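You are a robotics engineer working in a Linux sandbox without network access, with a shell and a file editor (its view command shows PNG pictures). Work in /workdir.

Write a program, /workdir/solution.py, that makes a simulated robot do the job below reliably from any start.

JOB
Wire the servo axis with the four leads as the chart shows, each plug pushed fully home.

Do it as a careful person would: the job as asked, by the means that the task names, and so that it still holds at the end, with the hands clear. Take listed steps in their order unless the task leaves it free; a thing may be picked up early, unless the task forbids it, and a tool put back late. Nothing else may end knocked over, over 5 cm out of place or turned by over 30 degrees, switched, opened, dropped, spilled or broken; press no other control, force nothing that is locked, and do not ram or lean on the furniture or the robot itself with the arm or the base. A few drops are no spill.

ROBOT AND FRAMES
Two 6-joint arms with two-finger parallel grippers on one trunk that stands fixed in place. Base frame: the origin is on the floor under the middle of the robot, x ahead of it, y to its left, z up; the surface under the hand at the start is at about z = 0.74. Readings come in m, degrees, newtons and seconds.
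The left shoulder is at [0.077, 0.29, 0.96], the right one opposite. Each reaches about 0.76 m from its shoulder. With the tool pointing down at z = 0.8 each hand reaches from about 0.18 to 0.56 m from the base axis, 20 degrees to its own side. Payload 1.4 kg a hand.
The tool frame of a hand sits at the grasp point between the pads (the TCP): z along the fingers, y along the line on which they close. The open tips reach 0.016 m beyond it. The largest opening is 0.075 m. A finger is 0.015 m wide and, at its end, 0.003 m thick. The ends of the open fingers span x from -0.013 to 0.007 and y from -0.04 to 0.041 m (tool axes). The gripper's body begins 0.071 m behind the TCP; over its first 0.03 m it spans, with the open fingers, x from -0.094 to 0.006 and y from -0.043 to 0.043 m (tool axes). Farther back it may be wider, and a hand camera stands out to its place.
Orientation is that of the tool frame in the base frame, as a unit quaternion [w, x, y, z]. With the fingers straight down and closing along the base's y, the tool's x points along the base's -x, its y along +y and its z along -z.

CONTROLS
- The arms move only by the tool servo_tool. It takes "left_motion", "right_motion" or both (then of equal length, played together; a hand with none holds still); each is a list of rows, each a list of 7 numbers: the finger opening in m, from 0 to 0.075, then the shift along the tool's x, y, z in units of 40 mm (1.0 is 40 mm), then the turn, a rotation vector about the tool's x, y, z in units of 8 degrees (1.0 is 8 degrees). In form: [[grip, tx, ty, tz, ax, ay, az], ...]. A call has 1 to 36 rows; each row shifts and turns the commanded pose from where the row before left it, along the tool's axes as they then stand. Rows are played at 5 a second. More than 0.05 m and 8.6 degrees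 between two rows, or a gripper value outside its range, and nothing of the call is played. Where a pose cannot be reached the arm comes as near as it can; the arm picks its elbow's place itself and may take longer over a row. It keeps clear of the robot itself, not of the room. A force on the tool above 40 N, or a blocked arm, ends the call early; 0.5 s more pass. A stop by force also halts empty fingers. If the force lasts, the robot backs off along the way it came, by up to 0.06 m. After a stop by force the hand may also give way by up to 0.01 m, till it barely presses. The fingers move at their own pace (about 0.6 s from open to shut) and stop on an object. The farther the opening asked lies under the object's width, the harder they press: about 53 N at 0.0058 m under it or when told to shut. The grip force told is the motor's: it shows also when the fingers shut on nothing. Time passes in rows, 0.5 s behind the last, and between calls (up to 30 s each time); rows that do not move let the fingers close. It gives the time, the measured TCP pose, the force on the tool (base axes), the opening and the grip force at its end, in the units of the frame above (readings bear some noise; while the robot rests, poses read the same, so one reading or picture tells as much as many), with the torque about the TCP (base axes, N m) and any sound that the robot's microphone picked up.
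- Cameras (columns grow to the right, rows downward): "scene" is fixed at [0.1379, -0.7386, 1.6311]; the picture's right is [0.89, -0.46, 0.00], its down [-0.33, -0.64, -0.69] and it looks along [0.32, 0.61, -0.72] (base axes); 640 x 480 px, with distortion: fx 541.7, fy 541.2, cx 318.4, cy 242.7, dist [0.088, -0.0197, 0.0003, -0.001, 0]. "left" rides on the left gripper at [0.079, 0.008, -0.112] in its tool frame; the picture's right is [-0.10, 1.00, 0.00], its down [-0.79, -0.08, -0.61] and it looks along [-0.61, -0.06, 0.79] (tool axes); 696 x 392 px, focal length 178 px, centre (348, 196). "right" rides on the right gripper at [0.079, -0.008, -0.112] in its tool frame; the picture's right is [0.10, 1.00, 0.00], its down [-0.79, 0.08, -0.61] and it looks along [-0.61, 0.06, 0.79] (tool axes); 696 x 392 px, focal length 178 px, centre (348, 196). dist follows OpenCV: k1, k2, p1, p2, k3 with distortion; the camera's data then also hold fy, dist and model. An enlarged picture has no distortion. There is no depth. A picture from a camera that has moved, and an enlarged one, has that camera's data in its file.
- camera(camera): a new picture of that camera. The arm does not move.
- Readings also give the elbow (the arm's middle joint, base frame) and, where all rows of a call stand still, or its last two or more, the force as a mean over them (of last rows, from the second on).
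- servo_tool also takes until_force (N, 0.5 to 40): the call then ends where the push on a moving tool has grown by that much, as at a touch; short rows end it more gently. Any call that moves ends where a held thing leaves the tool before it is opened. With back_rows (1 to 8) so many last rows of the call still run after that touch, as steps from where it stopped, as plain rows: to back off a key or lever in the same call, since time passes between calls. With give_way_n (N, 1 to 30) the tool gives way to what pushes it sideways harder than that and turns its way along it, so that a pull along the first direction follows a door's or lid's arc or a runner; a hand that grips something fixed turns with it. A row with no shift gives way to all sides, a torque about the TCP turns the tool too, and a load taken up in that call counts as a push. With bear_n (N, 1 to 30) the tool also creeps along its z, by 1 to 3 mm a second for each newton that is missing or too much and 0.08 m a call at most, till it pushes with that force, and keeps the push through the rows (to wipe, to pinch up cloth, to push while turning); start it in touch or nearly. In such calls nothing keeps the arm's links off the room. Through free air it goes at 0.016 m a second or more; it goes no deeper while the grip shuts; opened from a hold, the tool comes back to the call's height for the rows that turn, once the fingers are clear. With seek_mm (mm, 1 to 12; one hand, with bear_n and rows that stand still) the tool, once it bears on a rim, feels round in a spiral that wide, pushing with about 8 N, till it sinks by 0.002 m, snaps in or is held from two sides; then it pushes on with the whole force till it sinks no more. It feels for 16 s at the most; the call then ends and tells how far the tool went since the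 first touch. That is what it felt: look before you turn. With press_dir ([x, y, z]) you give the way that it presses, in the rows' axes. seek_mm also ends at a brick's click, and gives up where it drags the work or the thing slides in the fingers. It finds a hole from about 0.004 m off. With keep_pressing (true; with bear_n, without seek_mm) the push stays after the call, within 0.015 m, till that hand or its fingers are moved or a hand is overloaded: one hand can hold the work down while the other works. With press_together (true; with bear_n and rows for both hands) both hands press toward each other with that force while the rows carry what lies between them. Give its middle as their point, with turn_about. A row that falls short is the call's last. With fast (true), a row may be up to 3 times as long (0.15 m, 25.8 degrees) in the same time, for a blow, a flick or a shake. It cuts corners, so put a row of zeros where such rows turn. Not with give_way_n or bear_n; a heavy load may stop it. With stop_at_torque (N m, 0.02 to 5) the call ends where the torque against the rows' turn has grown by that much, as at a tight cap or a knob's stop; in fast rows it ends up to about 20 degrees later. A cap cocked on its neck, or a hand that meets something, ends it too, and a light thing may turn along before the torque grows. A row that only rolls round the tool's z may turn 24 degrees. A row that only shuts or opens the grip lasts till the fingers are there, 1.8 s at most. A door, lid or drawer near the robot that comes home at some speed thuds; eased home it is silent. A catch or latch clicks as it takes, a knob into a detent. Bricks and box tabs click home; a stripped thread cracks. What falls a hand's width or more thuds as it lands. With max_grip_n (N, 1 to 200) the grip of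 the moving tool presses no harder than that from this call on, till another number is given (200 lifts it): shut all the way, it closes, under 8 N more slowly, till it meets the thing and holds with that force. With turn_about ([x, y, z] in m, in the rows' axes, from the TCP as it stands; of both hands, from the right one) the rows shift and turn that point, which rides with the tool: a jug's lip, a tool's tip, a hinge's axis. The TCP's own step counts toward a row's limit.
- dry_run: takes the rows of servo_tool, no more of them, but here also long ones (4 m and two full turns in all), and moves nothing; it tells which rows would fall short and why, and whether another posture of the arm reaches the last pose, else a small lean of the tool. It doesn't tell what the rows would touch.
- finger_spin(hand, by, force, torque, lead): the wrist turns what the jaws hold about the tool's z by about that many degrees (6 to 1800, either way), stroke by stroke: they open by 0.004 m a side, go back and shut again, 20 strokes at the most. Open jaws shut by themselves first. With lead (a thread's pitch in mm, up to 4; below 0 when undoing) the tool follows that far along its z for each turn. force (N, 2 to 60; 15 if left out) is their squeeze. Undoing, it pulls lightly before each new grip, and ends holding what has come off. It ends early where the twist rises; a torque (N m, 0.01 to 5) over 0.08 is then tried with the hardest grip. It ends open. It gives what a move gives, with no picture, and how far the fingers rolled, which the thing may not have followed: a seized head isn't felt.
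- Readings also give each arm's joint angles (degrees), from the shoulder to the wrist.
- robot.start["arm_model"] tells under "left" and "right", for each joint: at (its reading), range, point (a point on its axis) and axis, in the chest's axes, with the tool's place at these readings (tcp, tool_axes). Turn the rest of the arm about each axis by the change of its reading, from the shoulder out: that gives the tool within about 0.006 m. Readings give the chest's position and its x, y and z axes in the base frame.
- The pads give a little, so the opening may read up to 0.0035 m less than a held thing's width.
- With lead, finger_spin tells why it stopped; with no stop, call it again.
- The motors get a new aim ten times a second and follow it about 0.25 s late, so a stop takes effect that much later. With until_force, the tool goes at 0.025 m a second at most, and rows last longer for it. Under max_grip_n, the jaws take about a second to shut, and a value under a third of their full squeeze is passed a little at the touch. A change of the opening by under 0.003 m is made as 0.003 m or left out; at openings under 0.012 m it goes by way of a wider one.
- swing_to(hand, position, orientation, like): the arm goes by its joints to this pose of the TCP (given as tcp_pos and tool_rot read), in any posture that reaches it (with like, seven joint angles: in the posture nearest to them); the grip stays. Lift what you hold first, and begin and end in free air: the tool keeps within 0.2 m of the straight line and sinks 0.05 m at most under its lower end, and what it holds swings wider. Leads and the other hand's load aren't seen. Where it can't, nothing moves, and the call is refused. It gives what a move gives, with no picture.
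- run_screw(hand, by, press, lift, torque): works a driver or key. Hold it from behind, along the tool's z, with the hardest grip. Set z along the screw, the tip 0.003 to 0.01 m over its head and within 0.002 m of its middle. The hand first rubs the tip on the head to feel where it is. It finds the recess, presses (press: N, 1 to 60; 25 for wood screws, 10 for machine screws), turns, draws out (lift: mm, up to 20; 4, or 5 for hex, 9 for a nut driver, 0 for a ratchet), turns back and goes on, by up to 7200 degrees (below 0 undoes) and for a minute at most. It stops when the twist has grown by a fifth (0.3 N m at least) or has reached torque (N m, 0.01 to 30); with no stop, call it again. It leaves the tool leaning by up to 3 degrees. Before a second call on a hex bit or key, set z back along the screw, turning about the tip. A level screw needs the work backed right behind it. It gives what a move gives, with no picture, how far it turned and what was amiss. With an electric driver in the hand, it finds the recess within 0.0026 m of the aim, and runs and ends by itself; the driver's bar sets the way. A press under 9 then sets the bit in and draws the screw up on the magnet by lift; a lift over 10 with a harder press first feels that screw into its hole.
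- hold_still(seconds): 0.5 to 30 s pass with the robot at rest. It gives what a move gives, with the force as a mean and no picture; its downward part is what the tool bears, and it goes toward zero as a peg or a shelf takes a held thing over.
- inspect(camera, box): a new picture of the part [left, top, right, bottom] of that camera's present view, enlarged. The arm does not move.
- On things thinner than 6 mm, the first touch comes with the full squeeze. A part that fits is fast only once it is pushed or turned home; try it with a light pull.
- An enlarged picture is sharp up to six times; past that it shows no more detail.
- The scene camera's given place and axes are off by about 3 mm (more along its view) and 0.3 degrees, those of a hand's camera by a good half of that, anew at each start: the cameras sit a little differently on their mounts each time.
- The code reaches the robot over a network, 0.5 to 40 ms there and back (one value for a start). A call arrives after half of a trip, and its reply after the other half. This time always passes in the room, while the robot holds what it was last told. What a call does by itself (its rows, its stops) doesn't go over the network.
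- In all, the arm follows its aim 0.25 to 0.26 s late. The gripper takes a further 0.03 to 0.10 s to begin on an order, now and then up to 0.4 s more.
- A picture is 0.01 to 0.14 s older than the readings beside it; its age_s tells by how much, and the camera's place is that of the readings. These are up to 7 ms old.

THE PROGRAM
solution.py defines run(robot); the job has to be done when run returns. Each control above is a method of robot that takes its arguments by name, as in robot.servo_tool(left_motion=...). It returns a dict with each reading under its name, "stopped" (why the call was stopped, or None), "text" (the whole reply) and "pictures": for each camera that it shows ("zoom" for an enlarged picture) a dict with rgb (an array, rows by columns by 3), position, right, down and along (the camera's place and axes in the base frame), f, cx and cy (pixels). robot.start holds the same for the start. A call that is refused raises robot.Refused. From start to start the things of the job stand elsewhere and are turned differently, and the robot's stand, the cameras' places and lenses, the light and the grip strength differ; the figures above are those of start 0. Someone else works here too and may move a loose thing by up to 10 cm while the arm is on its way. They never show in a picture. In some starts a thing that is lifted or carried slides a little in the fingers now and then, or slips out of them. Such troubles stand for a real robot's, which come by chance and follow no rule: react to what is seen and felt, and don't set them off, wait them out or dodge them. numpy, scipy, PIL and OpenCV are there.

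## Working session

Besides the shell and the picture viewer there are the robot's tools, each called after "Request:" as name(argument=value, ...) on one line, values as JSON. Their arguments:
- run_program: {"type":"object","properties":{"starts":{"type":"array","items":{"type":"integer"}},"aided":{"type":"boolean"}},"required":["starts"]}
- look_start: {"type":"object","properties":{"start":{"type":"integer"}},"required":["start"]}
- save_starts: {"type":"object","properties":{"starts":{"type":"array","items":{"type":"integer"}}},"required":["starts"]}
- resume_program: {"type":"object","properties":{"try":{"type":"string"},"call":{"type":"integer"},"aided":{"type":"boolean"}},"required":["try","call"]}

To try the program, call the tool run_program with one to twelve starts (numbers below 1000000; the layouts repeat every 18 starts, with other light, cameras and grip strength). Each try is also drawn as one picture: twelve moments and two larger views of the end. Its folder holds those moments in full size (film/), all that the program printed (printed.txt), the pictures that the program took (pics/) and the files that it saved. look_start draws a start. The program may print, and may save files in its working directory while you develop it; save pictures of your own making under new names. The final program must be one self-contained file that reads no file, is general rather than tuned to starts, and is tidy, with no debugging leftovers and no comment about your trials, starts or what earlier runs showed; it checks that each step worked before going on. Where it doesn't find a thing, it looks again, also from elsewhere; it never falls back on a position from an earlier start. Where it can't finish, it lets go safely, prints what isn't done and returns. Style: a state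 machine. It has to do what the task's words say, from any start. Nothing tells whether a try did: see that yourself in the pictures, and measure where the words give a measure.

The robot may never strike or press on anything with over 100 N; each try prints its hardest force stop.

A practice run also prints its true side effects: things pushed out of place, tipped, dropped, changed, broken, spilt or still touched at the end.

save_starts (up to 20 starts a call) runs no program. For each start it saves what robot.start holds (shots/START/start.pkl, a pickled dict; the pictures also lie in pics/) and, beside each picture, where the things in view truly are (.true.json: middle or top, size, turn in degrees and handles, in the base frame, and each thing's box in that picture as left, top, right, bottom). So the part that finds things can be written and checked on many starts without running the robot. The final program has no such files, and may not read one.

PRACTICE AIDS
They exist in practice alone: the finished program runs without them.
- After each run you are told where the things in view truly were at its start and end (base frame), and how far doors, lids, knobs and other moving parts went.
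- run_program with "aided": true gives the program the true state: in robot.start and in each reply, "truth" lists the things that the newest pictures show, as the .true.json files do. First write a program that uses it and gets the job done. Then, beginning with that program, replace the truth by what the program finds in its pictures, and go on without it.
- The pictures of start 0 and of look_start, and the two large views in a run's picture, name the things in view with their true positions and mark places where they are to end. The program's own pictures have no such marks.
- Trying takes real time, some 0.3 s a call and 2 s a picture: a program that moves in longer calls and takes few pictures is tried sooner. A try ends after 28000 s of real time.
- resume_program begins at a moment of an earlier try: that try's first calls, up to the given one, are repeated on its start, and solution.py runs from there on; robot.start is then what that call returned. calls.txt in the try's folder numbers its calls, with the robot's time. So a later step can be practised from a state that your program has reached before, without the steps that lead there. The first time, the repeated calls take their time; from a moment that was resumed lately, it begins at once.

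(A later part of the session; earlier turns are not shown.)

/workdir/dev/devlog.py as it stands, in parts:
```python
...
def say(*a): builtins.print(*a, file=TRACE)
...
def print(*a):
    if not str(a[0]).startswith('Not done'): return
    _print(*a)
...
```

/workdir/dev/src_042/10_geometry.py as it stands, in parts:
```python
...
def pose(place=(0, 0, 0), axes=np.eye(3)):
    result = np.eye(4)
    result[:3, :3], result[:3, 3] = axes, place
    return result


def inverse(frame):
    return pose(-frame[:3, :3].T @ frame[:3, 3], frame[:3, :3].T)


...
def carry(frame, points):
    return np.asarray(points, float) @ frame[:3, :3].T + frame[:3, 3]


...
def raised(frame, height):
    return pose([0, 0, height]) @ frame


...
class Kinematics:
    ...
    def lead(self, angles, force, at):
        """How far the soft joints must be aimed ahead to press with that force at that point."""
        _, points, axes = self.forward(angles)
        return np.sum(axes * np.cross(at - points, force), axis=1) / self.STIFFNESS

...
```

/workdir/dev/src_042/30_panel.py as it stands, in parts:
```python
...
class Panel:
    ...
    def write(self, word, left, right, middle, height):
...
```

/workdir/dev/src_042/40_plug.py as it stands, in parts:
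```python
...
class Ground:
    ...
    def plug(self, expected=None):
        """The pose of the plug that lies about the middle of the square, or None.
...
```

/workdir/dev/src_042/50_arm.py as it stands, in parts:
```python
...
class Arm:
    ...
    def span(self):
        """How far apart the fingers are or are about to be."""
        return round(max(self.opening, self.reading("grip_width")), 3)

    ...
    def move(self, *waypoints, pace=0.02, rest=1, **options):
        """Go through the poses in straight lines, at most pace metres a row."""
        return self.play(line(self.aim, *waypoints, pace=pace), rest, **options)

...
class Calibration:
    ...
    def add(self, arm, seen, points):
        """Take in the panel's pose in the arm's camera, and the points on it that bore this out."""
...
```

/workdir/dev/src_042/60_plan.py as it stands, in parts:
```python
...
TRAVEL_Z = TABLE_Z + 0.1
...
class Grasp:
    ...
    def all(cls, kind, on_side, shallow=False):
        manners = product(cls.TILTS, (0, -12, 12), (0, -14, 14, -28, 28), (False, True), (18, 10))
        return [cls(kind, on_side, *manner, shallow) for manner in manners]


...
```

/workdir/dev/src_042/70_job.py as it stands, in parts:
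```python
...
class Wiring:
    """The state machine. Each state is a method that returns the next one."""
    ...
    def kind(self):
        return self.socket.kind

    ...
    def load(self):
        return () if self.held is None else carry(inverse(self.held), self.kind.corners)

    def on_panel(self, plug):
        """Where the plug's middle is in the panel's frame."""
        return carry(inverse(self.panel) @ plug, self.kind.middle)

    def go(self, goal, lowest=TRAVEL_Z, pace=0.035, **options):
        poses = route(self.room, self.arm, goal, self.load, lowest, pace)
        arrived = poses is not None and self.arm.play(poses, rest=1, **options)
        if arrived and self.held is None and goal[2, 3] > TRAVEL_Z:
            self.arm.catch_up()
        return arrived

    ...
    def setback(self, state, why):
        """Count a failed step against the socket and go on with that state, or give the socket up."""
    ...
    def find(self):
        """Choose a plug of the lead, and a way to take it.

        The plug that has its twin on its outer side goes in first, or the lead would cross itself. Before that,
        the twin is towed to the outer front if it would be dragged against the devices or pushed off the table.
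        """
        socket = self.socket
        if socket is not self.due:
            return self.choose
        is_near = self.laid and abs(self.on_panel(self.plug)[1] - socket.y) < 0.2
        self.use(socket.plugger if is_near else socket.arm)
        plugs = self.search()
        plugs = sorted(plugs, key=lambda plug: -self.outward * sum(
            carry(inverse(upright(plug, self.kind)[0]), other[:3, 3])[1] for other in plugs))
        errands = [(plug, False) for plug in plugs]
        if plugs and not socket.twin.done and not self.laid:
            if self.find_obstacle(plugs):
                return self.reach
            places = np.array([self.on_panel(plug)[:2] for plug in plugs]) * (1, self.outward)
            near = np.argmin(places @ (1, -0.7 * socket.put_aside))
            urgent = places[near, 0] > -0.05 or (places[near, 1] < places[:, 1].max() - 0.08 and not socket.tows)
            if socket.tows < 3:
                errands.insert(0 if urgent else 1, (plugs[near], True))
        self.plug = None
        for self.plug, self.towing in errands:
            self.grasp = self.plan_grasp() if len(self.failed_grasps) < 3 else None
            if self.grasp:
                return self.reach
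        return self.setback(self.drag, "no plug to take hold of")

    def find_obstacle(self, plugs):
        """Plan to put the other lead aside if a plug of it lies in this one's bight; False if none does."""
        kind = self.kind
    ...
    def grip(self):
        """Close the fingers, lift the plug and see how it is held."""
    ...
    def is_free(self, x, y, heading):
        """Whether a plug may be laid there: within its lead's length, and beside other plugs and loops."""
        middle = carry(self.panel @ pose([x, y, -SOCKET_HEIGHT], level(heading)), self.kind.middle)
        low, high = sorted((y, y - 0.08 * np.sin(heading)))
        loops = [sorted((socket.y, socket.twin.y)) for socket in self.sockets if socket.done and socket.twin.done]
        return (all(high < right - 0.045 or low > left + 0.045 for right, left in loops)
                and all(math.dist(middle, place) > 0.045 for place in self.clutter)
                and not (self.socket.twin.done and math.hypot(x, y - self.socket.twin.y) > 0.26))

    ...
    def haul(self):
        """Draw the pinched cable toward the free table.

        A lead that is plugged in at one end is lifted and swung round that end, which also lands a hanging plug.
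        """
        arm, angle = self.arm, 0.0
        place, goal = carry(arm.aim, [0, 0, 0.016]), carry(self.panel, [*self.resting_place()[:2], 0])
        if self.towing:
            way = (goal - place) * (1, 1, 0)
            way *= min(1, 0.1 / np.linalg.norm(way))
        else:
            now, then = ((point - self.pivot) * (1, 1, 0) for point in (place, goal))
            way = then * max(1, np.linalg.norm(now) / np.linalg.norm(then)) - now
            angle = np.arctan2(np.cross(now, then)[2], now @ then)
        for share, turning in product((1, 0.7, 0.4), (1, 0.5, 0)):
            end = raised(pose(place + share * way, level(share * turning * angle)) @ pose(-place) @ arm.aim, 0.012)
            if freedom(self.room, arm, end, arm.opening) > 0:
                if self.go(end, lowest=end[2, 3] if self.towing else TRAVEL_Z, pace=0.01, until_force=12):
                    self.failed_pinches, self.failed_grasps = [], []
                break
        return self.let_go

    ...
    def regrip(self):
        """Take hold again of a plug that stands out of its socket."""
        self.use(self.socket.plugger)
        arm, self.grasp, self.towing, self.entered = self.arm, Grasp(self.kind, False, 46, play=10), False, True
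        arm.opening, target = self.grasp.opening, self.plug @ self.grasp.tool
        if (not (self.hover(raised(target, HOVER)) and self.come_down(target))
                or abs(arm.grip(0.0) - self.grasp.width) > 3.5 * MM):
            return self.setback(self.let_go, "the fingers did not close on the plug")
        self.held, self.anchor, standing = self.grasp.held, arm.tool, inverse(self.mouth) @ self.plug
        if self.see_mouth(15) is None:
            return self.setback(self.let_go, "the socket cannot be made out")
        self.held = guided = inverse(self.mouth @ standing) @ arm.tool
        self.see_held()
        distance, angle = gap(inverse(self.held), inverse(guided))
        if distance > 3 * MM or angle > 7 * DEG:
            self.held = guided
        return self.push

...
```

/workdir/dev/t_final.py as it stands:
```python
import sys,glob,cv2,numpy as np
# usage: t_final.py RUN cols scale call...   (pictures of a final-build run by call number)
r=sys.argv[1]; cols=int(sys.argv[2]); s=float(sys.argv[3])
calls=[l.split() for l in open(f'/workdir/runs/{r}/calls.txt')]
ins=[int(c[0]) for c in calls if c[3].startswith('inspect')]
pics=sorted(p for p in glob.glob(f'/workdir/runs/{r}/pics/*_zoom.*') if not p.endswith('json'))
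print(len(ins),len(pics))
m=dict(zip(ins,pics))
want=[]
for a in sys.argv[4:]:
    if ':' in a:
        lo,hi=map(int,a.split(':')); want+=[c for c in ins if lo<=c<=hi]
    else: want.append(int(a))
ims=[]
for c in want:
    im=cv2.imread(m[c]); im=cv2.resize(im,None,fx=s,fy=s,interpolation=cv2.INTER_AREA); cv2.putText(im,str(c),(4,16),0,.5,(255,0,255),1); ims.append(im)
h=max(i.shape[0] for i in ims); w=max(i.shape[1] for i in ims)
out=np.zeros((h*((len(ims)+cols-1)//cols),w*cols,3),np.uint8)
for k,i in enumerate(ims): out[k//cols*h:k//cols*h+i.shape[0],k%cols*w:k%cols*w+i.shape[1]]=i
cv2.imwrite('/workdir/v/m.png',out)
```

```bash
cd /workdir/dev; cat devlog.py; cat tp.py
```

```text
import pickle, time as _time, traceback
np.set_printoptions(precision=1, suppress=True, linewidth=200)
LOG = []
NOTES = {}
TRACE = open('trace.txt', 'w', buffering=1)
T0 = _time.time()
import builtins
def say(*a): builtins.print(*a, file=TRACE)
def show(T): return f"{T[:3,3]*1000} {np.array([heading_of(T),np.arcsin(np.clip(T[2,0],-1,1)),np.arctan2(T[2,1],T[2,2])])/DEG}"
def hpr(T): return np.array([heading_of(T),np.arcsin(np.clip(T[2,0],-1,1)),np.arctan2(T[2,1],T[2,2])])/DEG
_call = Link.call
NPIC = [0]
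def _logged(self, control, **k):
    o = _call(self, control, **k)
    LOG.append(dict(name=control, args=k, out=o, readings={a: b for a, b in self.readings.items() if a not in ('pictures', 'truth', 'text', 'arm_model')}, notes=dict(NOTES)))
    extra = [l for l in o.get('text', '').split('\n') if l and not l.startswith(('stops so far', 'left_', 'right_', 'chest', 'time', 'right joints', 'left joints', 'head pan'))]
    if control == 'servo_tool' and (extra or o.get('stopped')): say('      !', N(), o.get('stopped'), str(extra)[:260])
    return o
Link.call = _logged
_look = Arm.look
def _looked(self, *a, **k):
    v = _look(self, *a, **k); LOG[-1].update(camera=v.camera, balance=self.balance, side=self.side, tool=self.tool, at=a[0]); return v
Arm.look = _looked
def truth_plugs(colour):
    for e in LOG[::-1]:
        if 'truth' in e['out']: return [(np.array(t['centre']) * 1000, (t['yaw'] + 270) % 360 - 180, t['tilt']) for t in e['out']['truth'] if t['name'] == colour + ' plug']
    return []
import io
SNAPS = {}
BASE = [0]
class _P(pickle.Pickler):
    def persistent_id(self, o):
        if isinstance(o, Link): return ('link',)
        if isinstance(o, Panel): return ('panel',)
        if isinstance(o, Kind): return ('kind', o.name)
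        if isinstance(o, type) and globals().get(o.__name__) is o and o.__module__ == Link.__module__: return ('class', o.__name__)
        if isinstance(o, np.ndarray) and o.size > 100000: return ('none',)
def freeze(w):
    f = io.BytesIO(); _P(f).dump(w.__dict__); return f.getvalue()
def thaw(blob, robot):
    link = Link(robot)
    class U(pickle.Unpickler):
        def persistent_load(self, p):
            return {'link': lambda: link, 'panel': Panel, 'kind': lambda: KINDS[p[1]], 'class': lambda: globals()[p[1]], 'none': lambda: None}[p[0]]()
    w = Wiring.__new__(Wiring); w.__dict__.update(U(io.BytesIO(blob)).load())
    for k, v in globals().get('FRESH', {}).items(): w.__dict__.setdefault(k, v)
    return w
def snap(w, name):
    SNAPS[N()] = (name, freeze(w), {a: b for a, b in w.link.readings.items() if a not in ('pictures', 'truth', 'arm_model')})
    pickle.dump(SNAPS, open('snaps.pkl', 'wb'))
def N(): return BASE[0] + len(LOG)
def _wrap(name, after=None, state=False):
    f = getattr(Wiring, name)
    def g(self, *a, **k):
        if state:
            if _time.time() - T0 > globals().get('WATCHDOG', 1900): raise RuntimeError('watchdog')
            snap(self, name)
            NOTES.update(state=name, socket=self.socket and self.socket.name, colour=self.socket and self.kind.name)
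            say(f"{name.upper()} {self.socket.name if self.socket else ''} call {N()} t={self.link.readings['time']:.0f} real={_time.time()-T0:.0f}")
        r = f(self, *a, **k)
        if after: after(self, r, *a)
        return r
    g.__name__ = name
    setattr(Wiring, name, g)
def _mid(self, F): return F @ pose([(self.kind.nose - self.kind.length) / 2, 0, 0])
def _plug(self, r, *a):
    LOG[-1].update(plug=r, place=a[0], expected=a[1] if len(a) > 1 else None)
    say('   plug', N(), None if r is None else show(_mid(self, r)), 'true', sorted(truth_plugs(self.kind.name), key=lambda t: np.linalg.norm(t[0] / 1000 - a[0]))[:1])
def _held(self, r, *a):
    LOG[-1].update(plug=self.arm.tool @ inverse(self.held)); h = self.held
    say('   held', N(), r, 'tip', carry(h, [0, 0, .016]) * 1000, 'tilt/yaw/lean', np.array([np.arctan2(h[0, 2], -h[2, 2]), np.arcsin(-h[0, 1]), np.arcsin(h[2, 1])]) / DEG, 'w', self.arm.reading('grip_width'), NOTES.get('clarity'))
def _mouth(self, r, *a):
    if r is not None: LOG[-1].update(plug=self.arm.tool @ inverse(self.held))
    say('   mouth', N(), None if r is None else r * 1000, hpr(inverse(self.mouth) @ self.arm.tool @ inverse(self.held)) if r is not None else '', 'F', np.array(self.arm.reading('wrist_force')), 'true', *[f'{t[0]} {t[1]:.0f} {t[2]}' for t in truth_plugs(self.kind.name) if t[0][2] > 775 and abs(t[0][1] - 1000 * self.arm.tool[1, 3]) < 25])
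SETS = []
def _set(self, r, *a): say('   SETBACK', a[1] if len(a) > 1 else ''); SETS.append(f"{self.socket.name}:{NOTES.get('state')}")
for _n in DEV_STATES if 'DEV_STATES' in globals() else 'survey choose reach grip let_go draw_out put_down carry_over align enter push back_off release finish drag check regrip shift_grip tip_over haul'.split():
    if hasattr(Wiring, _n): _wrap(_n, state=True)
_wrap('find', lambda s, r: say('   grasp', s.grasp and s.grasp.manner, s.grasp and s.grasp.on_side, 'tow' if s.towing else '', 'true', truth_plugs(s.kind.name)), True)
_wrap('see_plug', _plug); _wrap('see_held', _held); _wrap('see_mouth', _mouth); _wrap('setback', _set)
_wrap('release', lambda s, r: say('   after', *[f'{t[0]} {t[1]:.0f} {t[2]}' for t in truth_plugs(s.kind.name)]))
_pb = proud_by
def proud_by(v, k, h):
    r = _pb(v, k, h); LOG[-1].update(plug=v.camera @ h @ pose([-r[0], 0, 0])); say('   proud', N(), round(r[0] * 1000, 2), round(float(r[2]), 2), round(r[1] / DEG)); return r
_hp = held_plug
def held_plug(*a):
    r = _hp(*a); NOTES['clarity'] = round(float(r[1]), 2); return r
_print = print
def print(*a):
    if not str(a[0]).startswith('Not done'): return
    _print(*a)
_wrap('see_chart', lambda s, r: say('   chart', r and (show(r[0]), r[1]['green'])))
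_wrap('learn', lambda s, r, c, f: say('   sighting', len(f[1]), show(s.panel), np.abs(c.misses(c.unknowns)[-6:])))
_wrap('go', lambda s, r, *a: r or say('   no go', show(a[0])))
def run(robot):
    global T0; T0 = _time.time()
    if 'RESUMES' in globals() and robot.start['time'] > 5:
        globals()['RESUME'] = min(RESUMES, key=lambda r: abs(pickle.load(open(f'/workdir/runs/{r[0]}/snaps.pkl', 'rb'))[r[1]][2]['time'] - robot.start['time']))
    if 'RESUME' in globals():
        name, blob, readings = pickle.load(open(f'/workdir/runs/{RESUME[0]}/snaps.pkl', 'rb'))[RESUME[1]]
        w = thaw(blob, robot); BASE[0] = RESUME[1]; name = RESUME[2] if len(RESUME) > 2 else name
        if 'left_tcp_pos' not in robot.start: w.link.readings = readings
        drift = np.abs(np.subtract(readings[w.arm.side + '_tcp_pos'], w.arm.reading('tcp_pos'))).max()
        say('resumed', name, 'drift', drift)
    else:
        w, name = Wiring(robot), 'survey'
    try:
        state = getattr(w, name)
        while state:
            state = state()
    except Exception:
        say(traceback.format_exc()); _print(traceback.format_exc()[-600:])
    finally:
        _print(f"done {sum(s.done for s in w.sockets)} real {_time.time()-T0:.0f}s setbacks {len(SETS)} {' '.join(x.split(':')[1] for x in SETS)[:150]}")
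        for e in LOG:
            for p in (e['out'].get('pictures') or {}).values(): p['rgb'] = None
        pickle.dump(dict(start=robot.start, log=LOG, panel=w.panel, base=BASE[0]), open('log.pkl', 'wb'))
# truth of one colour's plugs over a range of calls: tp.py RUN colour from to
import pickle,sys,numpy as np
np.set_printoptions(precision=0,suppress=True,linewidth=200)
d=pickle.load(open(f'/workdir/runs/{sys.argv[1]}/log.pkl','rb')); base=d.get('base',0); last=None
for i,e in enumerate(d['log']):
    c=i+1+base
    if int(sys.argv[3])<=c<=int(sys.argv[4]) and 'truth' in e['out']:
        t=[(tuple(int(round(v*1000)) for v in x['centre']), round((x['yaw']+270)%360-180) if 'plug' in x['name'] else '', x.get('tilt') if 'plug' in x['name'] else '') for x in e['out']['truth'] if x['name'].startswith(sys.argv[2])]
        s=str(t).replace(', \'\'','').replace(',','').replace("'",'')
        if t and s!=last: print(c,e['notes'].get('state'),s)
        last=s
```

```bash
cd /workdir/dev; cat > t_seat.py <<'E'
import pickle,glob,re,collections,numpy as np,sys
# every check: measured proud/yaw vs truth x/yaw; and whether the following re-press snapped
SEAT={}
rows=[]
for d in sorted(glob.glob('/workdir/runs/0[34]*_start*')):
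    try: L=pickle.load(open(d+'/log.pkl','rb'))
    except Exception: continue
    base=L.get('base',0); log=L['log']
    if int(d.split('/')[-1][:3])<34: continue
    st=int(d.split('start')[-1]); px=0.525 if st%18 in (8,17) else 0.475
    tr=open(d+'/trace.txt').read()
    for m in re.finditer(r'proud (\d+) (\S+) (\S+) (\S+)',tr):
        c=int(m[1]); e=log[c-1-base]
        if 'truth' not in e['out']: continue
        col=e['notes']['colour']; at=e['at']
        ts=[t for t in e['out']['truth'] if t['name']==col+' plug' and abs(t['centre'][1]-at[1])<0.02 and t['centre'][2]>0.775]
        if not ts: continue
        t=ts[0]; nxt=''
        for f in log[c-base:]:
            s=f['notes'].get('state')
            if s in('choose','find') or f['notes'].get('socket')!=e['notes']['socket']: break
            if s=='push': nxt=nxt or 'push'; 
            if 'snap' in f['out'].get('text',''): nxt='SNAP'
            if s=='release': break
        rows.append((d.split('/')[-1],c,col,float(m[2]),float(m[3]),int(m[4]),round((t['centre'][0]-px)*1000,1),round((t['yaw']+270)%360-180,1),t['tilt'],nxt))
pickle.dump(rows,open('seat.pkl','wb'))
for col in('red','green','yellow','orange'):
    print(col,sorted(collections.Counter(r[3] for r in rows if r[2]==col and r[3]<3 and r[4]>.38).items()))
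    print('   truth',sorted(collections.Counter(r[6] for r in rows if r[2]==col and r[3]<3 and r[4]>.38).items()))
for r in sorted((r for r in rows if 0.5<=r[3]<4 and r[4]>.38),key=lambda r:(r[2],r[3])): print(*r)
E
time python3 t_seat.py
```

```text
red [(-1.0, 9), (-0.75, 17), (-0.5, 24), (-0.25, 57), (-0.0, 35), (0.25, 5), (0.5, 4)]
   truth [(-10.0, 3), (-9.0, 148)]
green [(-0.75, 9), (-0.5, 67), (-0.25, 79), (-0.0, 38), (0.25, 4), (0.5, 3), (0.75, 6), (1.0, 6), (1.25, 1)]
   truth [(-9.0, 3), (-8.0, 174), (-7.0, 36)]
yellow [(-0.75, 4), (-0.5, 27), (-0.25, 47), (-0.0, 39), (0.25, 4), (0.5, 9), (0.75, 4), (1.0, 9), (1.5, 2), (1.75, 1), (2.25, 1), (2.75, 1)]
   truth [(-13.0, 10), (-12.0, 126), (-11.0, 12)]
orange [(-1.0, 8), (-0.75, 49), (-0.5, 62), (-0.25, 2), (-0.0, 6), (0.25, 1), (0.5, 1)]
   truth [(-12.0, 2), (-11.0, 127)]
040_start332 391 green 0.5 0.78 -3 -8.0 -3.0 90 
040_start332 393 green 0.5 0.78 0 -8.0 0.0 91 
040_start350 416 green 0.5 0.79 0 -8.0 0.0 91 
040_start314 380 green 0.75 0.78 0 -8.0 0.0 92 
040_start368 379 green 0.75 0.79 0 -8.0 0.0 92 
040_start386 372 green 0.75 0.79 0 -8.0 0.0 92 
041_start194 285 green 0.75 0.78 0 -8.0 1.0 90 
041_start194 408 green 0.75 0.79 0 -8.0 0.0 90 
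042_start386 320 green 0.75 0.79 0 -8.0 0.0 92 
039_start224 90 green 1.0 0.77 0 -9.0 -1.0 91 push
039_start224 92 green 1.0 0.76 0 -9.0 -1.0 91 push
040_start314 378 green 1.0 0.79 0 -8.0 0.0 92 
042_start386 410 green 1.0 0.79 0 -8.0 0.0 92 push
042_start386 412 green 1.0 0.78 0 -8.0 0.0 92 push
042_start386 414 green 1.0 0.77 0 -8.0 0.0 92 push
039_start224 88 green 1.25 0.78 0 -9.0 -1.0 91 push
041_start149 179 orange 0.5 0.78 0 -11.0 0.0 90 
039_start170 241 red 0.5 0.72 0 -10.0 1.0 90 
041_start194 406 red 0.5 0.83 0 -10.0 1.0 91 
042_start94 344 red 0.5 0.83 0 -9.0 0.0 91 
042_start94 379 red 0.5 0.83 0 -9.0 0.0 91 
039_start170 176 red 3.5 0.81 0 -13.0 -1.0 89 SNAP
040_start320 436 red 3.75 0.82 -3 -14.0 -3.0 89 SNAP
040_start311 98 yellow 0.5 0.84 0 -12.0 1.0 91 
040_start311 399 yellow 0.5 0.85 0 -12.0 0.0 91 
041_start149 98 yellow 0.5 0.86 0 -12.0 0.0 91 
041_start40 179 yellow 0.5 0.86 0 -13.0 -179.0 90 
041_start76 576 yellow 0.5 0.85 3 -12.0 3.0 90 
042_start55 66 yellow 0.5 0.88 0 -12.0 0.0 91 
042_start55 361 yellow 0.5 0.87 0 -12.0 0.0 91 
042_start65 117 yellow 0.5 0.86 0 -12.0 0.0 91 
042_start65 368 yellow 0.5 0.86 0 -12.0 0.0 91 
040_start368 384 yellow 0.75 0.85 0 -12.0 -1.0 91 
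041_start149 405 yellow 0.75 0.86 0 -12.0 0.0 91 
041_start22 165 yellow 0.75 0.86 0 -13.0 -180.0 89 
041_start58 541 yellow 0.75 0.84 3 -12.0 -176.0 91 
041_start40 540 yellow 1.0 0.87 3 -12.0 2.0 90 push
041_start40 542 yellow 1.0 0.87 3 -12.0 2.0 90 push
041_start40 544 yellow 1.0 0.86 3 -12.0 2.0 90 push
042_start112 80 yellow 1.0 0.87 0 -13.0 -1.0 91 push
042_start112 82 yellow 1.0 0.87 0 -13.0 -1.0 91 push
042_start112 84 yellow 1.0 0.85 0 -13.0 -1.0 91 push
042_start56 351 yellow 1.0 0.85 0 -12.0 0.0 92 push
042_start56 353 yellow 1.0 0.86 0 -12.0 0.0 92 push
042_start56 355 yellow 1.0 0.83 0 -12.0 0.0 92 push
041_start22 541 yellow 1.5 0.82 0 -13.0 -179.0 91 push
041_start22 543 yellow 1.5 0.82 0 -13.0 -179.0 91 push
041_start22 545 yellow 1.75 0.8 0 -13.0 -179.0 91 push
041_start40 566 yellow 2.25 0.74 3 -13.0 -178.0 93 push
041_start40 573 yellow 2.75 0.78 3 -12.0 -179.0 95 push
real	0m4.613s
user	0m4.020s
sys	0m0.128s
```

```bash
cd /workdir; python3 dev/t_final.py 043_start405 5 0.44 96:219
```

```text
241 241
```

View /workdir/v/m.png

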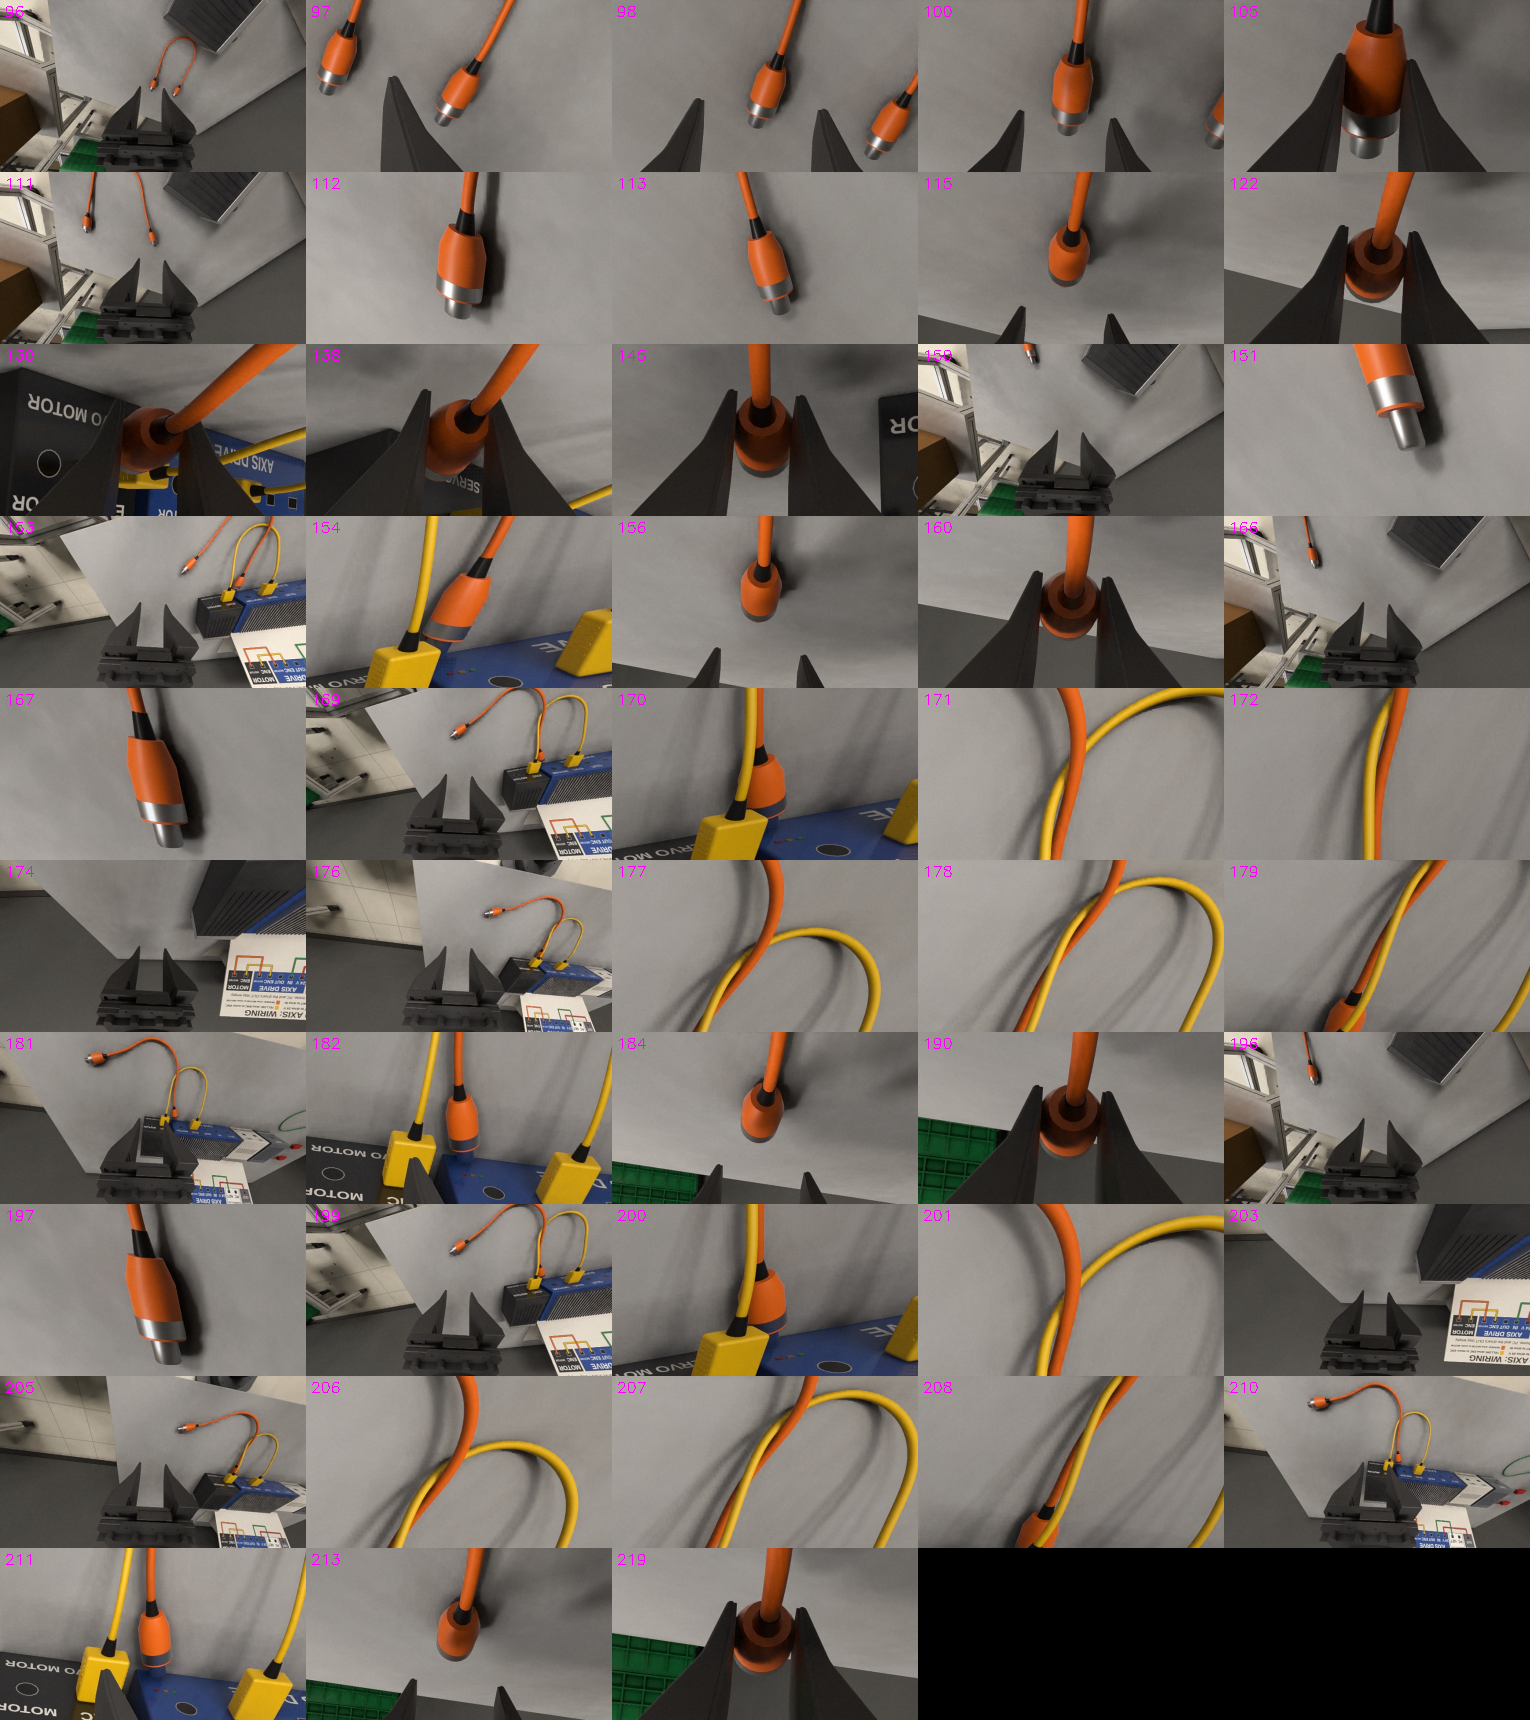

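```bash
cd /workdir; for r in 029 03? 040 041 042; do grep -l -E "left the tool|leaves the tool|slipped out" runs/${r}_start*/trace.txt 2>/dev/null; done | tr '\n' ' '; echo; grep -h "^      !" runs/04[012]_start*/trace.txt | sed 's/^ *! [0-9]* //' | sed 's/[0-9.]\+/N/g' | cut -c1-110 | sort | uniq -c | sort -rn | head -20; echo; grep -h SETBACK runs/04[012]_start*/trace.txt | sort | uniq -c | sort -rn
```

```text
runs/030_start14/trace.txt runs/030_start17/trace.txt runs/035_start17/trace.txt runs/035_start32/trace.txt runs/037_start68/trace.txt runs/038_start134/trace.txt runs/038_start98/trace.txt runs/039_start188/trace.txt runs/041_start149/trace.txt runs/041_start22/trace.txt runs/041_start40/trace.txt runs/041_start58/trace.txt runs/041_start76/trace.txt runs/042_start130/trace.txt runs/042_start61/trace.txt runs/042_start65/trace.txt 
    282 None ['heard: snap']
      8 stopped in row N (right hand): the held thing left the tool; the commanded pose is now the measured one ['stop
      3 stopped in row N (right hand): the force on the tool changed by as much as was asked; the commanded pose now l
      2 None ['heard: pop']
      1 stopped in row N (right hand): the force on the tool passed its limit at N N (the readings are from after the 
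      1 stopped in row N (left hand): the force on the tool passed its limit at N N (the readings are from after the s
      1 stopped in row N (left hand): the arm was blocked; the commanded pose is now the measured one ['stopped in row
      1 None ['heard: thud']
      1 None ["right hand out of reach, approached as far as the arm can: row N (row N: the arm can't take that pose f

     32    SETBACK no plug to take hold of
     11    SETBACK the plug is not fully home
     11    SETBACK the hand did not get behind the plug
     10    SETBACK the fingers did not close on the cable
      9    SETBACK the fingers did not close on the plug alone
      8    SETBACK the plug has slid in the fingers
      8    SETBACK the fingers did not get down
      7    SETBACK the plug had to be laid down again
      3    SETBACK the plug did not snap home
      2    SETBACK the plug has to be taken anew
      2    SETBACK the plug did not come up
      1    SETBACK the plug is not where it was
      1    SETBACK the plug has come out
      1    SETBACK the plug did not get to the free table
      1    SETBACK the fingers did not close on the plug
      1    SETBACK no way to the cable
      1    SETBACK no cable to take hold of
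```

```bash
cd /workdir; cat src/60_plan.py; sed -n 1,120p src/50_arm.py
```

```text
# ---------------------------------------------------------------- planning

TRAVEL_Z = TABLE_Z + 0.1
HOVER = 0.035
CABLE = SimpleNamespace(width=4.5 * MM, height=4.5 * MM, length=0.0)


def freedom(room, arm, target, opening):
    """How much room the arm has at the pose: above 1 is ample, under 0 it cannot be there."""
    clear = room.clearance(target, opening)
    angles = arm.kinematics.posture(target) if clear > 0 else None
    if angles is None:
        return -1.0
    return min(min(clear, room.wrist_clearance(arm.kinematics, angles)) / (8 * MM),
               (arm.kinematics.margin(angles) - 3 * DEG) / (8 * DEG))


def route(room, arm, goal, load, lowest, pace):
    """Poses, one a row, that take the hand clear of everything to the goal; None if there are none."""
    kinematics, start = arm.kinematics, arm.aim
    least = min(8 * MM, *(room.clearance(end, arm.span, load) - 2 * MM for end in (start, goal)))
    margin = min(2 * DEG, kinematics.margin(arm.posture) - 0.5 * DEG)

    def passable(poses):
        angles = arm.posture
        for target in poses:
            angles = kinematics.solve(target, angles)
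            if (angles is None or kinematics.margin(angles) < margin or room.clearance(target, arm.span, load) < least
                    or room.wrist_clearance(kinematics, angles) < min(least, 0)):
                return False
        return True

    def lifts(frame, height):
        """Poses at that height above the frame: straight up, nearer to the shoulder or farther; then less tilted."""
        rise, toward = height - frame[2, 3], (kinematics.points[0] - frame[:3, 3]) * (1, 1, 0)
        if rise <= 0:
            return [frame]
        poses = (pose(frame[:3, 3] + rise * (share * toward / np.linalg.norm(toward) + (0, 0, 1)),
                      turn(righting * np.cross(frame[:3, 2], (0, 0, -1))) @ frame[:3, :3])
                 for righting in (0, 0.4, 1) for share in (0, 0.6, -0.8))
        return (each for each in poses if kinematics.posture(each) is not None)

    def swing(first, second):
        ends = [kinematics.posture(end) for end in (first, second)]
        if ends[0] is None or ends[1] is None:
            return None
        count = 2 + int(np.abs(ends[1] - ends[0]).max() / (3 * DEG))
        return [kinematics.forward(angles)[0] for angles in np.linspace(*ends, count)]

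    for height in max(lowest, min(start[2, 3], goal[2, 3])) + np.array([0, 0.04, 0.08, 0.14]):
        firsts = (first for first in lifts(start, height) if passable(line(start, first, pace=pace)))
        for first, second in product(islice(firsts, 3), islice(lifts(goal, height), 3)):
            poses = line(start, first, first, second, second, goal, pace=pace)
            if passable(poses):
                return poses
            between = swing(first, second)
            if between and passable(poses := line(start, first, *between, second, goal, pace=pace)):
                return poses
    return None


class Grasp:
    """A way to take a plug by its sides. Tilted far enough toward the nose, the hand can plug it in.

    In a shallow grasp the fingertips stay above any cable that runs beside the plug.
    """

    TILTS = (46, 42, 25, 10, -5, -20)

    def __init__(self, kind, on_side, tilt, lean=0, yaw=0, backward=False, play=18, shallow=False):
        self.kind, self.on_side, self.backward = kind, on_side, backward
        self.manner = tilt, lean, yaw, backward, play, shallow
        self.width, height = (kind.height, kind.width) if on_side else (kind.width, kind.height)
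        self.direct = tilt > 30 and not (yaw or backward or on_side or shallow)
        self.cost = 3 * (not self.direct) + backward + abs(lean) / 10 + abs(yaw) / 12 + (18 - play) / 10
        self.cost += (46 - tilt) / 15 if self.direct else abs(tilt - 10) / 60
        tilt, lean, yaw = np.radians([tilt, lean, yaw])
        self.opening = round(self.width + (play + 24 * abs(np.sin(yaw)) + 10 * abs(np.sin(lean))) * MM, 3)
        above = (0.8 + 6 * abs(np.sin(tilt))) * MM + self.opening / 2.5 * abs(np.sin(lean)) + shallow * CABLE.height
        along = np.interp(tilt / DEG, (33, 42), (-24, -18.5)) * MM if self.direct else -kind.length / 2
        tip = along, 0, above - height / 2
        self.parting = round(self.width + 9 * MM, 3)
        self.tool, self.held = (
            pose(tip, tool_axes(yaw * share + np.pi * backward, tilt, lean * share)) @ pose([0, 0, -0.016])
            for share in (1, 0))

    @classmethod
    def all(cls, kind, on_side, shallow=False):
        manners = product(cls.TILTS, (0, -12, 12), (0, -14, 14, -28, 28), (False, True), (18, 10))
        return [cls(kind, on_side, *manner, shallow) for manner in manners]


def squared(held):
    """The tool's pose in a held plug's frame, as the flat pads make it: centred and without yaw or lean."""
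    tip, across = carry(held, [0, 0, 0.016]), np.sign(held[1, 1])
    along = held[:3, 2] * (1, 0, 1) / np.hypot(held[0, 2], held[2, 2])
    return pose(tip * (1, 0, 1), np.c_[np.cross([0, across, 0], along), [0, across, 0], along]) @ pose([0, 0, -0.016])


def well_held(held, tilt=22):
    """Whether a plug that is held like that lies square between the pads, with the fingers tilted at least so far."""
    return held[1, 1] > np.cos(6 * DEG) and np.arctan2(held[0, 2], -held[2, 2]) > tilt * DEG


def best_grasp(room, arm, plug, grasps, least=0.0):
    """The grasp that is cheapest when a lack of room, or of sight, is counted in too."""
    best = (np.inf, None)
    for grasp in sorted(grasps, key=lambda grasp: grasp.cost):
        if grasp.cost >= best[0]:
            break
        tool = plug @ grasp.tool
        free = freedom(room, arm, tool, grasp.opening)
        if free > least:
            free = min(free, freedom(room, arm, raised(tool, HOVER), grasp.opening), 1)
        blind = room.hides((raised(tool, HOVER) @ arm.mount)[:3, 3], carry(plug, [-grasp.kind.length, 0, 0]))
        if free > least and grasp.cost + 2 * (1 - free) + blind < best[0]:
            best = (grasp.cost + 2 * (1 - free) + blind, grasp)
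    return best[1]


def vantage(room, arm, point, distance, heading, tilts):
    """Tool poses, from about that heading, in which the hand's camera sees the point past the fingers."""
    sight = arm.mount @ pose(distance * np.array([0, -np.sin(22 * DEG), np.cos(22 * DEG)]))
    for swing in np.radians([0, -25, 25, -50, 50, -80, 80]):
        for tilt in np.radians(tilts):
            axes = tool_axes(heading + swing, tilt)
            target = pose(point - axes @ sight[:3, 3], axes)
            if freedom(room, arm, target, arm.span) > 0.5 and not room.hides((target @ arm.mount)[:3, 3], point):
                yield target
                break


# ---------------------------------------------------------------- the arms

class Link:
    """The line to the robot; keeps its newest readings and the sounds that it picked up."""

    def __init__(self, robot):
        self.robot, self.readings, self.sounds = robot, robot.start, ""

    def call(self, control, **arguments):
        reply = getattr(self.robot, control)(**arguments)
        if "left_tcp_pos" in reply:
            self.readings = reply
        self.sounds += reply.get("heard") or ""
        return reply

    def heard(self, sound):
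        """Whether that sound has come since it was last asked for."""
        before, self.sounds = self.sounds, self.sounds.replace(sound, "")
        return sound in before


class Arm:
    """One arm with its gripper and camera. Its poses are true ones, as far as it is calibrated."""

    def __init__(self, link, side):
        start = link.robot.start
        self.link, self.side = link, side
        self.sign = 1 if side == "left" else -1
        chest = pose(start["chest position"], np.array(start["chest axes"]).T)
        self.kinematics = Kinematics(start["arm_model"][side], chest)
        self.lens = View(start["pictures"][side])
        self.mount = self.given_mount = inverse(self.read_tool) @ self.lens.camera
        self.balance = np.ones(3)
        self.command, self.posture = self.read_tool, self.angles
        self.opening = self.reading("grip_width")

    def reading(self, name):
        return self.link.readings[f"{self.side}_{name}"]

    @property
    def read_tool(self):
        w, x, y, z = self.reading("tool_rot")
        return pose(self.reading("tcp_pos"), Rotation.from_quat([x, y, z, w]).as_matrix())

    @property
    def angles(self):
        return np.radians(self.reading("joint angles"))[self.kinematics.used]

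    @property
    def tool(self):
        return inverse(self.kinematics.misreading(self.angles)) @ self.read_tool

    @property
    def aim(self):
        return inverse(self.kinematics.misreading(self.posture)) @ self.command

    @property
    def camera(self):
        return self.tool @ self.mount

    @property
    def span(self):
        """How far apart the fingers are or are about to be."""
        return round(max(self.opening, self.reading("grip_width")), 3)

    def look(self, at, zoom):
        """A picture from the hand, enlarged about that point."""
        size = self.lens.size / zoom
        corner = np.clip(self.lens.pixels(inverse(self.camera), at) - size / 2, 0, self.lens.size - size)
        box = [int(round(v)) for v in (*corner, *(corner + size))]
        view = View(self.link.call("inspect", camera=self.side, box=box)["pictures"]["zoom"], self.balance)
        view.camera = self.camera
        return view

    def row(self, target):
        posture = self.kinematics.solve(target, self.posture)
        if posture is not None:
            self.posture = posture
        command = self.kinematics.misreading(self.posture) @ target
        step = inverse(self.command) @ command
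        shift, spin = step[:3, 3] / 0.04, turn_vector(step) / (8 * DEG)
        row = np.round(np.r_[shift, spin] / max(1.0, np.linalg.norm(shift) / 1.2, np.linalg.norm(spin) / 1.05), 3)
        self.command = rigid(self.command @ pose(0.04 * row[:3], turn(8 * DEG * row[3:])))
        return [float(np.clip(self.opening, 0, 0.075)), *row.tolist()]

    def catch_up(self):
        """Rows are relative, so the command kept here drifts from the robot's. Mend that at rest in free air."""
        self.command = blend(self.command, self.read_tool, 0.15)

    def play(self, targets, rest=0, **options):
        """Go through the poses, one a row; False if the robot stopped on the way."""
        targets = list(targets) + list(targets[-1:]) * rest
        for first in range(0, len(targets), 36):
            before = self.command, self.posture
            rows = [self.row(target) for target in targets[first:first + 36]]
            try:
                reply = self.link.call("servo_tool", **{f"{self.side}_motion": rows}, **options)
            except self.link.robot.Refused:
                self.command, self.posture = before
                return False
            if reply["stopped"] or "out of reach" in reply["text"]:
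                self.command, self.posture = self.read_tool, self.angles
                return False
        return True

    def move(self, *waypoints, pace=0.02, rest=1, **options):
        """Go through the poses in straight lines, at most pace metres a row."""
        return self.play(line(self.aim, *waypoints, pace=pace), rest, **options)

    def grip(self, opening, **options):
        self.opening = opening
        self.play([self.aim], rest=2, **options)
        return self.reading("grip_width")

    def settle(self, target, tolerance, tries=4):
        """Bring the soft arm to the pose, by aiming beyond it by what it lacks."""
        for _ in range(tries):
            distance, angle = gap(self.tool, target)
```

```bash
cd /workdir; for f in $(grep -l -E "left the tool|slipped out" runs/03[5-9]_start*/trace.txt runs/04[012]_start*/trace.txt); do echo "== $f $(tail -1 ${f%trace.txt}printed.txt | cut -c1-20)"; grep -E "^[A-Z_]+ |left the tool|SETBACK" $f | grep -B1 -A2 -E "left the tool|slipped out" | cut -c1-70 | tr '\n' '|' | sed 's/  */ /g; s/stopped in row//g; s/ real=[0-9]*//g' | cut -c1-420; echo; done
```

```text
== runs/035_start17/trace.txt done 8 real 1180s se
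GRIP drive ENC call 37 t=74| ! 39  4 (right hand): the held thing left the tool| SETBACK the plug did not come up|LET_GO drive ENC call 39 t=76|

== runs/035_start32/trace.txt done 6 real 1840s se
FIND motor MOTOR call 330 t=634| ! 331  9 (right hand): the held thing left the too|REACH motor MOTOR call 334 t=639|GRIP motor MOTOR call 338 t=646|

== runs/037_start68/trace.txt done 6 real 1914s se
SHIFT_GRIP drive MOTOR call 166 t=334| ! 168  5 (right hand): the held thing left the too| SETBACK the hand did not get behind the plug|LET_GO drive MOTOR call 168 t=337|

== runs/038_start134/trace.txt done 4 real 1206s se
SHIFT_GRIP drive 24 V call 247 t=476| ! 252  1 (left hand): the held thing left the tool| SETBACK the hand did not get behind the plug|LET_GO drive 24 V call 252 t=484|

== runs/038_start98/trace.txt done 0 real 1351s se
SHIFT_GRIP drive IN call 154 t=277| ! 156  5 (left hand): the held thing left the tool| SETBACK the hand did not get behind the plug|LET_GO drive IN call 156 t=280|

== runs/039_start188/trace.txt done 3 real 1313s se
TIP_OVER supply OUT call 352 t=686| ! 354  3 (left hand): the held thing left the tool|LET_GO supply OUT call 354 t=689|FIND supply OUT call 356 t=692|

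== runs/041_start149/trace.txt done 8 real 1327s se
GRIP drive ENC call 52 t=102| ! 54  4 (right hand): the held thing left the tool| SETBACK the plug did not come up|LET_GO drive ENC call 54 t=105|

== runs/041_start22/trace.txt done 7 real 1934s se
SHIFT_GRIP drive MOTOR call 209 t=412| ! 211  3 (right hand): the held thing left the too| SETBACK the hand did not get behind the plug|LET_GO drive MOTOR call 211 t=414|

== runs/041_start40/trace.txt done 7 real 1917s se
SHIFT_GRIP drive MOTOR call 213 t=411| ! 215  6 (right hand): the held thing left the too| SETBACK the hand did not get behind the plug|LET_GO drive MOTOR call 215 t=414|

== runs/041_start58/trace.txt done 8 real 1889s se
SHIFT_GRIP motor MOTOR call 344 t=645| ! 346  10 (right hand): the held thing left the to| SETBACK the hand did not get behind the plug|LET_GO motor MOTOR call 346 t=649|

== runs/041_start76/trace.txt done 7 real 1907s se
GRIP drive MOTOR call 205 t=399| ! 207  4 (right hand): the held thing left the too| SETBACK the plug did not come up|LET_GO drive MOTOR call 207 t=401|

== runs/042_start130/trace.txt done 8 real 1224s se
PUT_DOWN drive MOTOR call 128 t=242| ! 129  4 (right hand): the held thing left the too| SETBACK the plug did not get to the free table|LET_GO drive MOTOR call 130 t=248|

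== runs/042_start61/trace.txt done 8 real 1115s se
SHIFT_GRIP drive ENC call 49 t=96| ! 51  4 (right hand): the held thing left the tool| SETBACK the hand did not get behind the plug|LET_GO drive ENC call 51 t=98|

== runs/042_start65/trace.txt done 8 real 1214s se
SHIFT_GRIP drive ENC call 49 t=98| ! 51  6 (right hand): the held thing left the tool| SETBACK the hand did not get behind the plug|LET_GO drive ENC call 51 t=101|
```

```bash
cd /workdir; python3 - <<'E'
p='src/70_job.py'; s=open(p).read()
def rep(a,b):
    global s
    assert s.count(a)==1,a
    s=s.replace(a,b)
rep('''    def on_panel(self, plug):
        """Where the plug's middle is in the panel's frame."""
        return carry(inverse(self.panel) @ plug, self.kind.middle)
''','''    @property
    def loops(self):
        """The stretches of the row that the finished leads span."""
        return [sorted((socket.y, socket.twin.y)) for socket in self.sockets if socket.done and socket.twin.done]

    def on_panel(self, plug):
        """Where the plug's middle is in the panel's frame."""
        return carry(inverse(self.panel) @ plug, self.kind.middle)

    def is_caught(self, plug):
        """Whether the plug has fallen into the loop of a finished lead."""
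        x, y, _ = self.on_panel(plug)
        return -0.11 < x < 0 and any(right - 0.01 < y < left + 0.01 for right, left in self.loops)
''')
rep('''        loops = [sorted((socket.y, socket.twin.y)) for socket in self.sockets if socket.done and socket.twin.done]
        return (all(high < right - 0.045 or low > left + 0.045 for right, left in loops)''',
'''        return (all(high < right - 0.045 or low > left + 0.045 for right, left in self.loops)''')
rep('''            if self.grasp:
                return self.reach
        return self.setback(self.drag, "no plug to take hold of")
''','''            if self.grasp:
                return self.reach
            if self.is_caught(self.plug) and socket.setbacks < 8:
                break
        return self.setback(self.drag, "no plug to take hold of")
''')
rep('''        A lead that is plugged in at one end is lifted and swung round that end, which also lands a hanging plug.
        """
        arm, angle = self.arm, 0.0
''','''        A lead that is plugged in at one end is lifted and swung round that end, which also lands a hanging plug.
        A plug in another lead's loop is lifted out over it, so that the two do not wind round each other.
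        """
        arm, angle, caught = self.arm, 0.0, self.plug is not None and self.is_caught(self.plug)
''')
rep('''            way *= min(1, 0.1 / np.linalg.norm(way))
''','''            way *= min(1, (0.2 if caught else 0.1) / np.linalg.norm(way))
''')
rep('''                if self.go(end, lowest=end[2, 3] if self.towing else TRAVEL_Z, pace=0.01, until_force=12):
''','''                lowest = TRAVEL_Z + 0.04 if caught else end[2, 3] if self.towing else TRAVEL_Z
                if self.go(end, lowest=lowest, pace=0.01, until_force=12):
''')
rep('''        arm.opening, target = self.grasp.opening, self.plug @ self.grasp.tool
        if (not (self.hover''','''        arm.opening, target, self.socket.layings = self.grasp.opening, self.plug @ self.grasp.tool, []
        if (not (self.hover''')
open(p,'w').write(s)
E
cat > dev/p_drop.py <<'E'
SETBACKS = 16
WATCHDOG = 2100
_align = Wiring.align
DROPPED = set()
def _drop(self):
    s = self.socket
    if s.name not in DROPPED and any(r < s.y < l for r, l in self.loops):
        DROPPED.add(s.name); say('   FORCED DROP')
        self.arm.move(pose([-0.01 * (int(self.link.readings['time'] * 10) % 3), 0, 0.015]) @ self.arm.aim)
        self.arm.grip(self.grasp.opening + 0.01); self.arm.move(raised(self.arm.aim, 0.02)); self.arm.grip(0.0)
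    return _align(self)
_drop.__name__ = 'align'
Wiring.align = _drop
E
dev/build.sh dev dev/p_drop.py; cp -r src dev/src_044; grep -n "def cable_spots" -A22 src/40_plug.py; grep -n "TABLE_FRONT =" src/*.py; cat dev/off.py
```

```text
200:    def cable_spots(self):
201-        """Level frames along the thin, clear stretches of the colour."""
202-        own = self.maps[..., 0] > 0
203-        depth = cv2.distanceTransform(own.astype(np.uint8), cv2.DIST_L2, 5)
204-        ridge = self.spots[own & (depth >= cv2.dilate(depth, np.ones((3, 3))))]
205-        coloured, frames = self.spots[own], []
206-        for spot in ridge:
207-            if all(np.linalg.norm(spot - frame[:3, 3]) > 8 * MM for frame in frames):
208-                near = coloured[np.linalg.norm(coloured - spot, axis=1) < 12 * MM, :2] - spot[:2]
209-                squares, axes = np.linalg.eigh(near.T @ near / len(near))
210-                if squares[0] < (2.2 * MM) ** 2 and squares[1] > (5.5 * MM) ** 2:
211-                    frames.append(pose(spot, level(wrap(2 * np.arctan2(axes[1, 1], axes[0, 1])) / 2)))
212-        return frames
213-
214-    def cells(self, points):
215-        """The columns and rows in which the picture shows those points."""
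216-        rays = points - self.eye
217-        flat = self.eye + rays * (self.spots[0, 0, 2] - self.eye[2]) / np.minimum(rays[..., 2:], -0.01)
218-        return (flat - self.spots[0, 0])[..., :2] / self.step
219-
220-    def stencil(self, plug):
221-        """The gain of each map round a plug with that pose, scaled so that a perfect match gives about 1."""
222-        corner = self.cells(carry(plug, self.kind.middle)) - self.border
src/30_panel.py:7:SOCKET_HEIGHT, TABLE_FRONT = 45 * MM, -230 * MM
# offline access to a snapshot: w = state('028_start0', 110)
import pickle,glob,io,sys,time
for _f in sorted(glob.glob('/workdir/src/[1-7]*.py')): exec(compile(open(_f).read(),_f,'exec'))
np.set_printoptions(precision=1,suppress=True,linewidth=200)
def hpr(T): return np.array([heading_of(T),np.arcsin(np.clip(T[2,0],-1,1)),np.arctan2(T[2,1],T[2,2])])/DEG
def show(T): return f"{T[:3,3]*1000} {hpr(T)}"
_S={}; _PN=[]
def state(run,call):
    if run not in _S: _S[run]=pickle.load(open(f'/workdir/runs/{run}/snaps.pkl','rb'))
    name,blob,readings=_S[run][call]
    link=Link.__new__(Link); link.readings=readings; link.sounds=''
    class U(pickle.Unpickler):
        def persistent_load(self,p): return {'link':lambda:link,'panel':lambda:None,'kind':lambda:KINDS[p[1]],'class':lambda:globals()[p[1]],'none':lambda:None}[p[0]]()
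    w=Wiring.__new__(Wiring); w.__dict__.update(U(io.BytesIO(blob)).load()); return w
```

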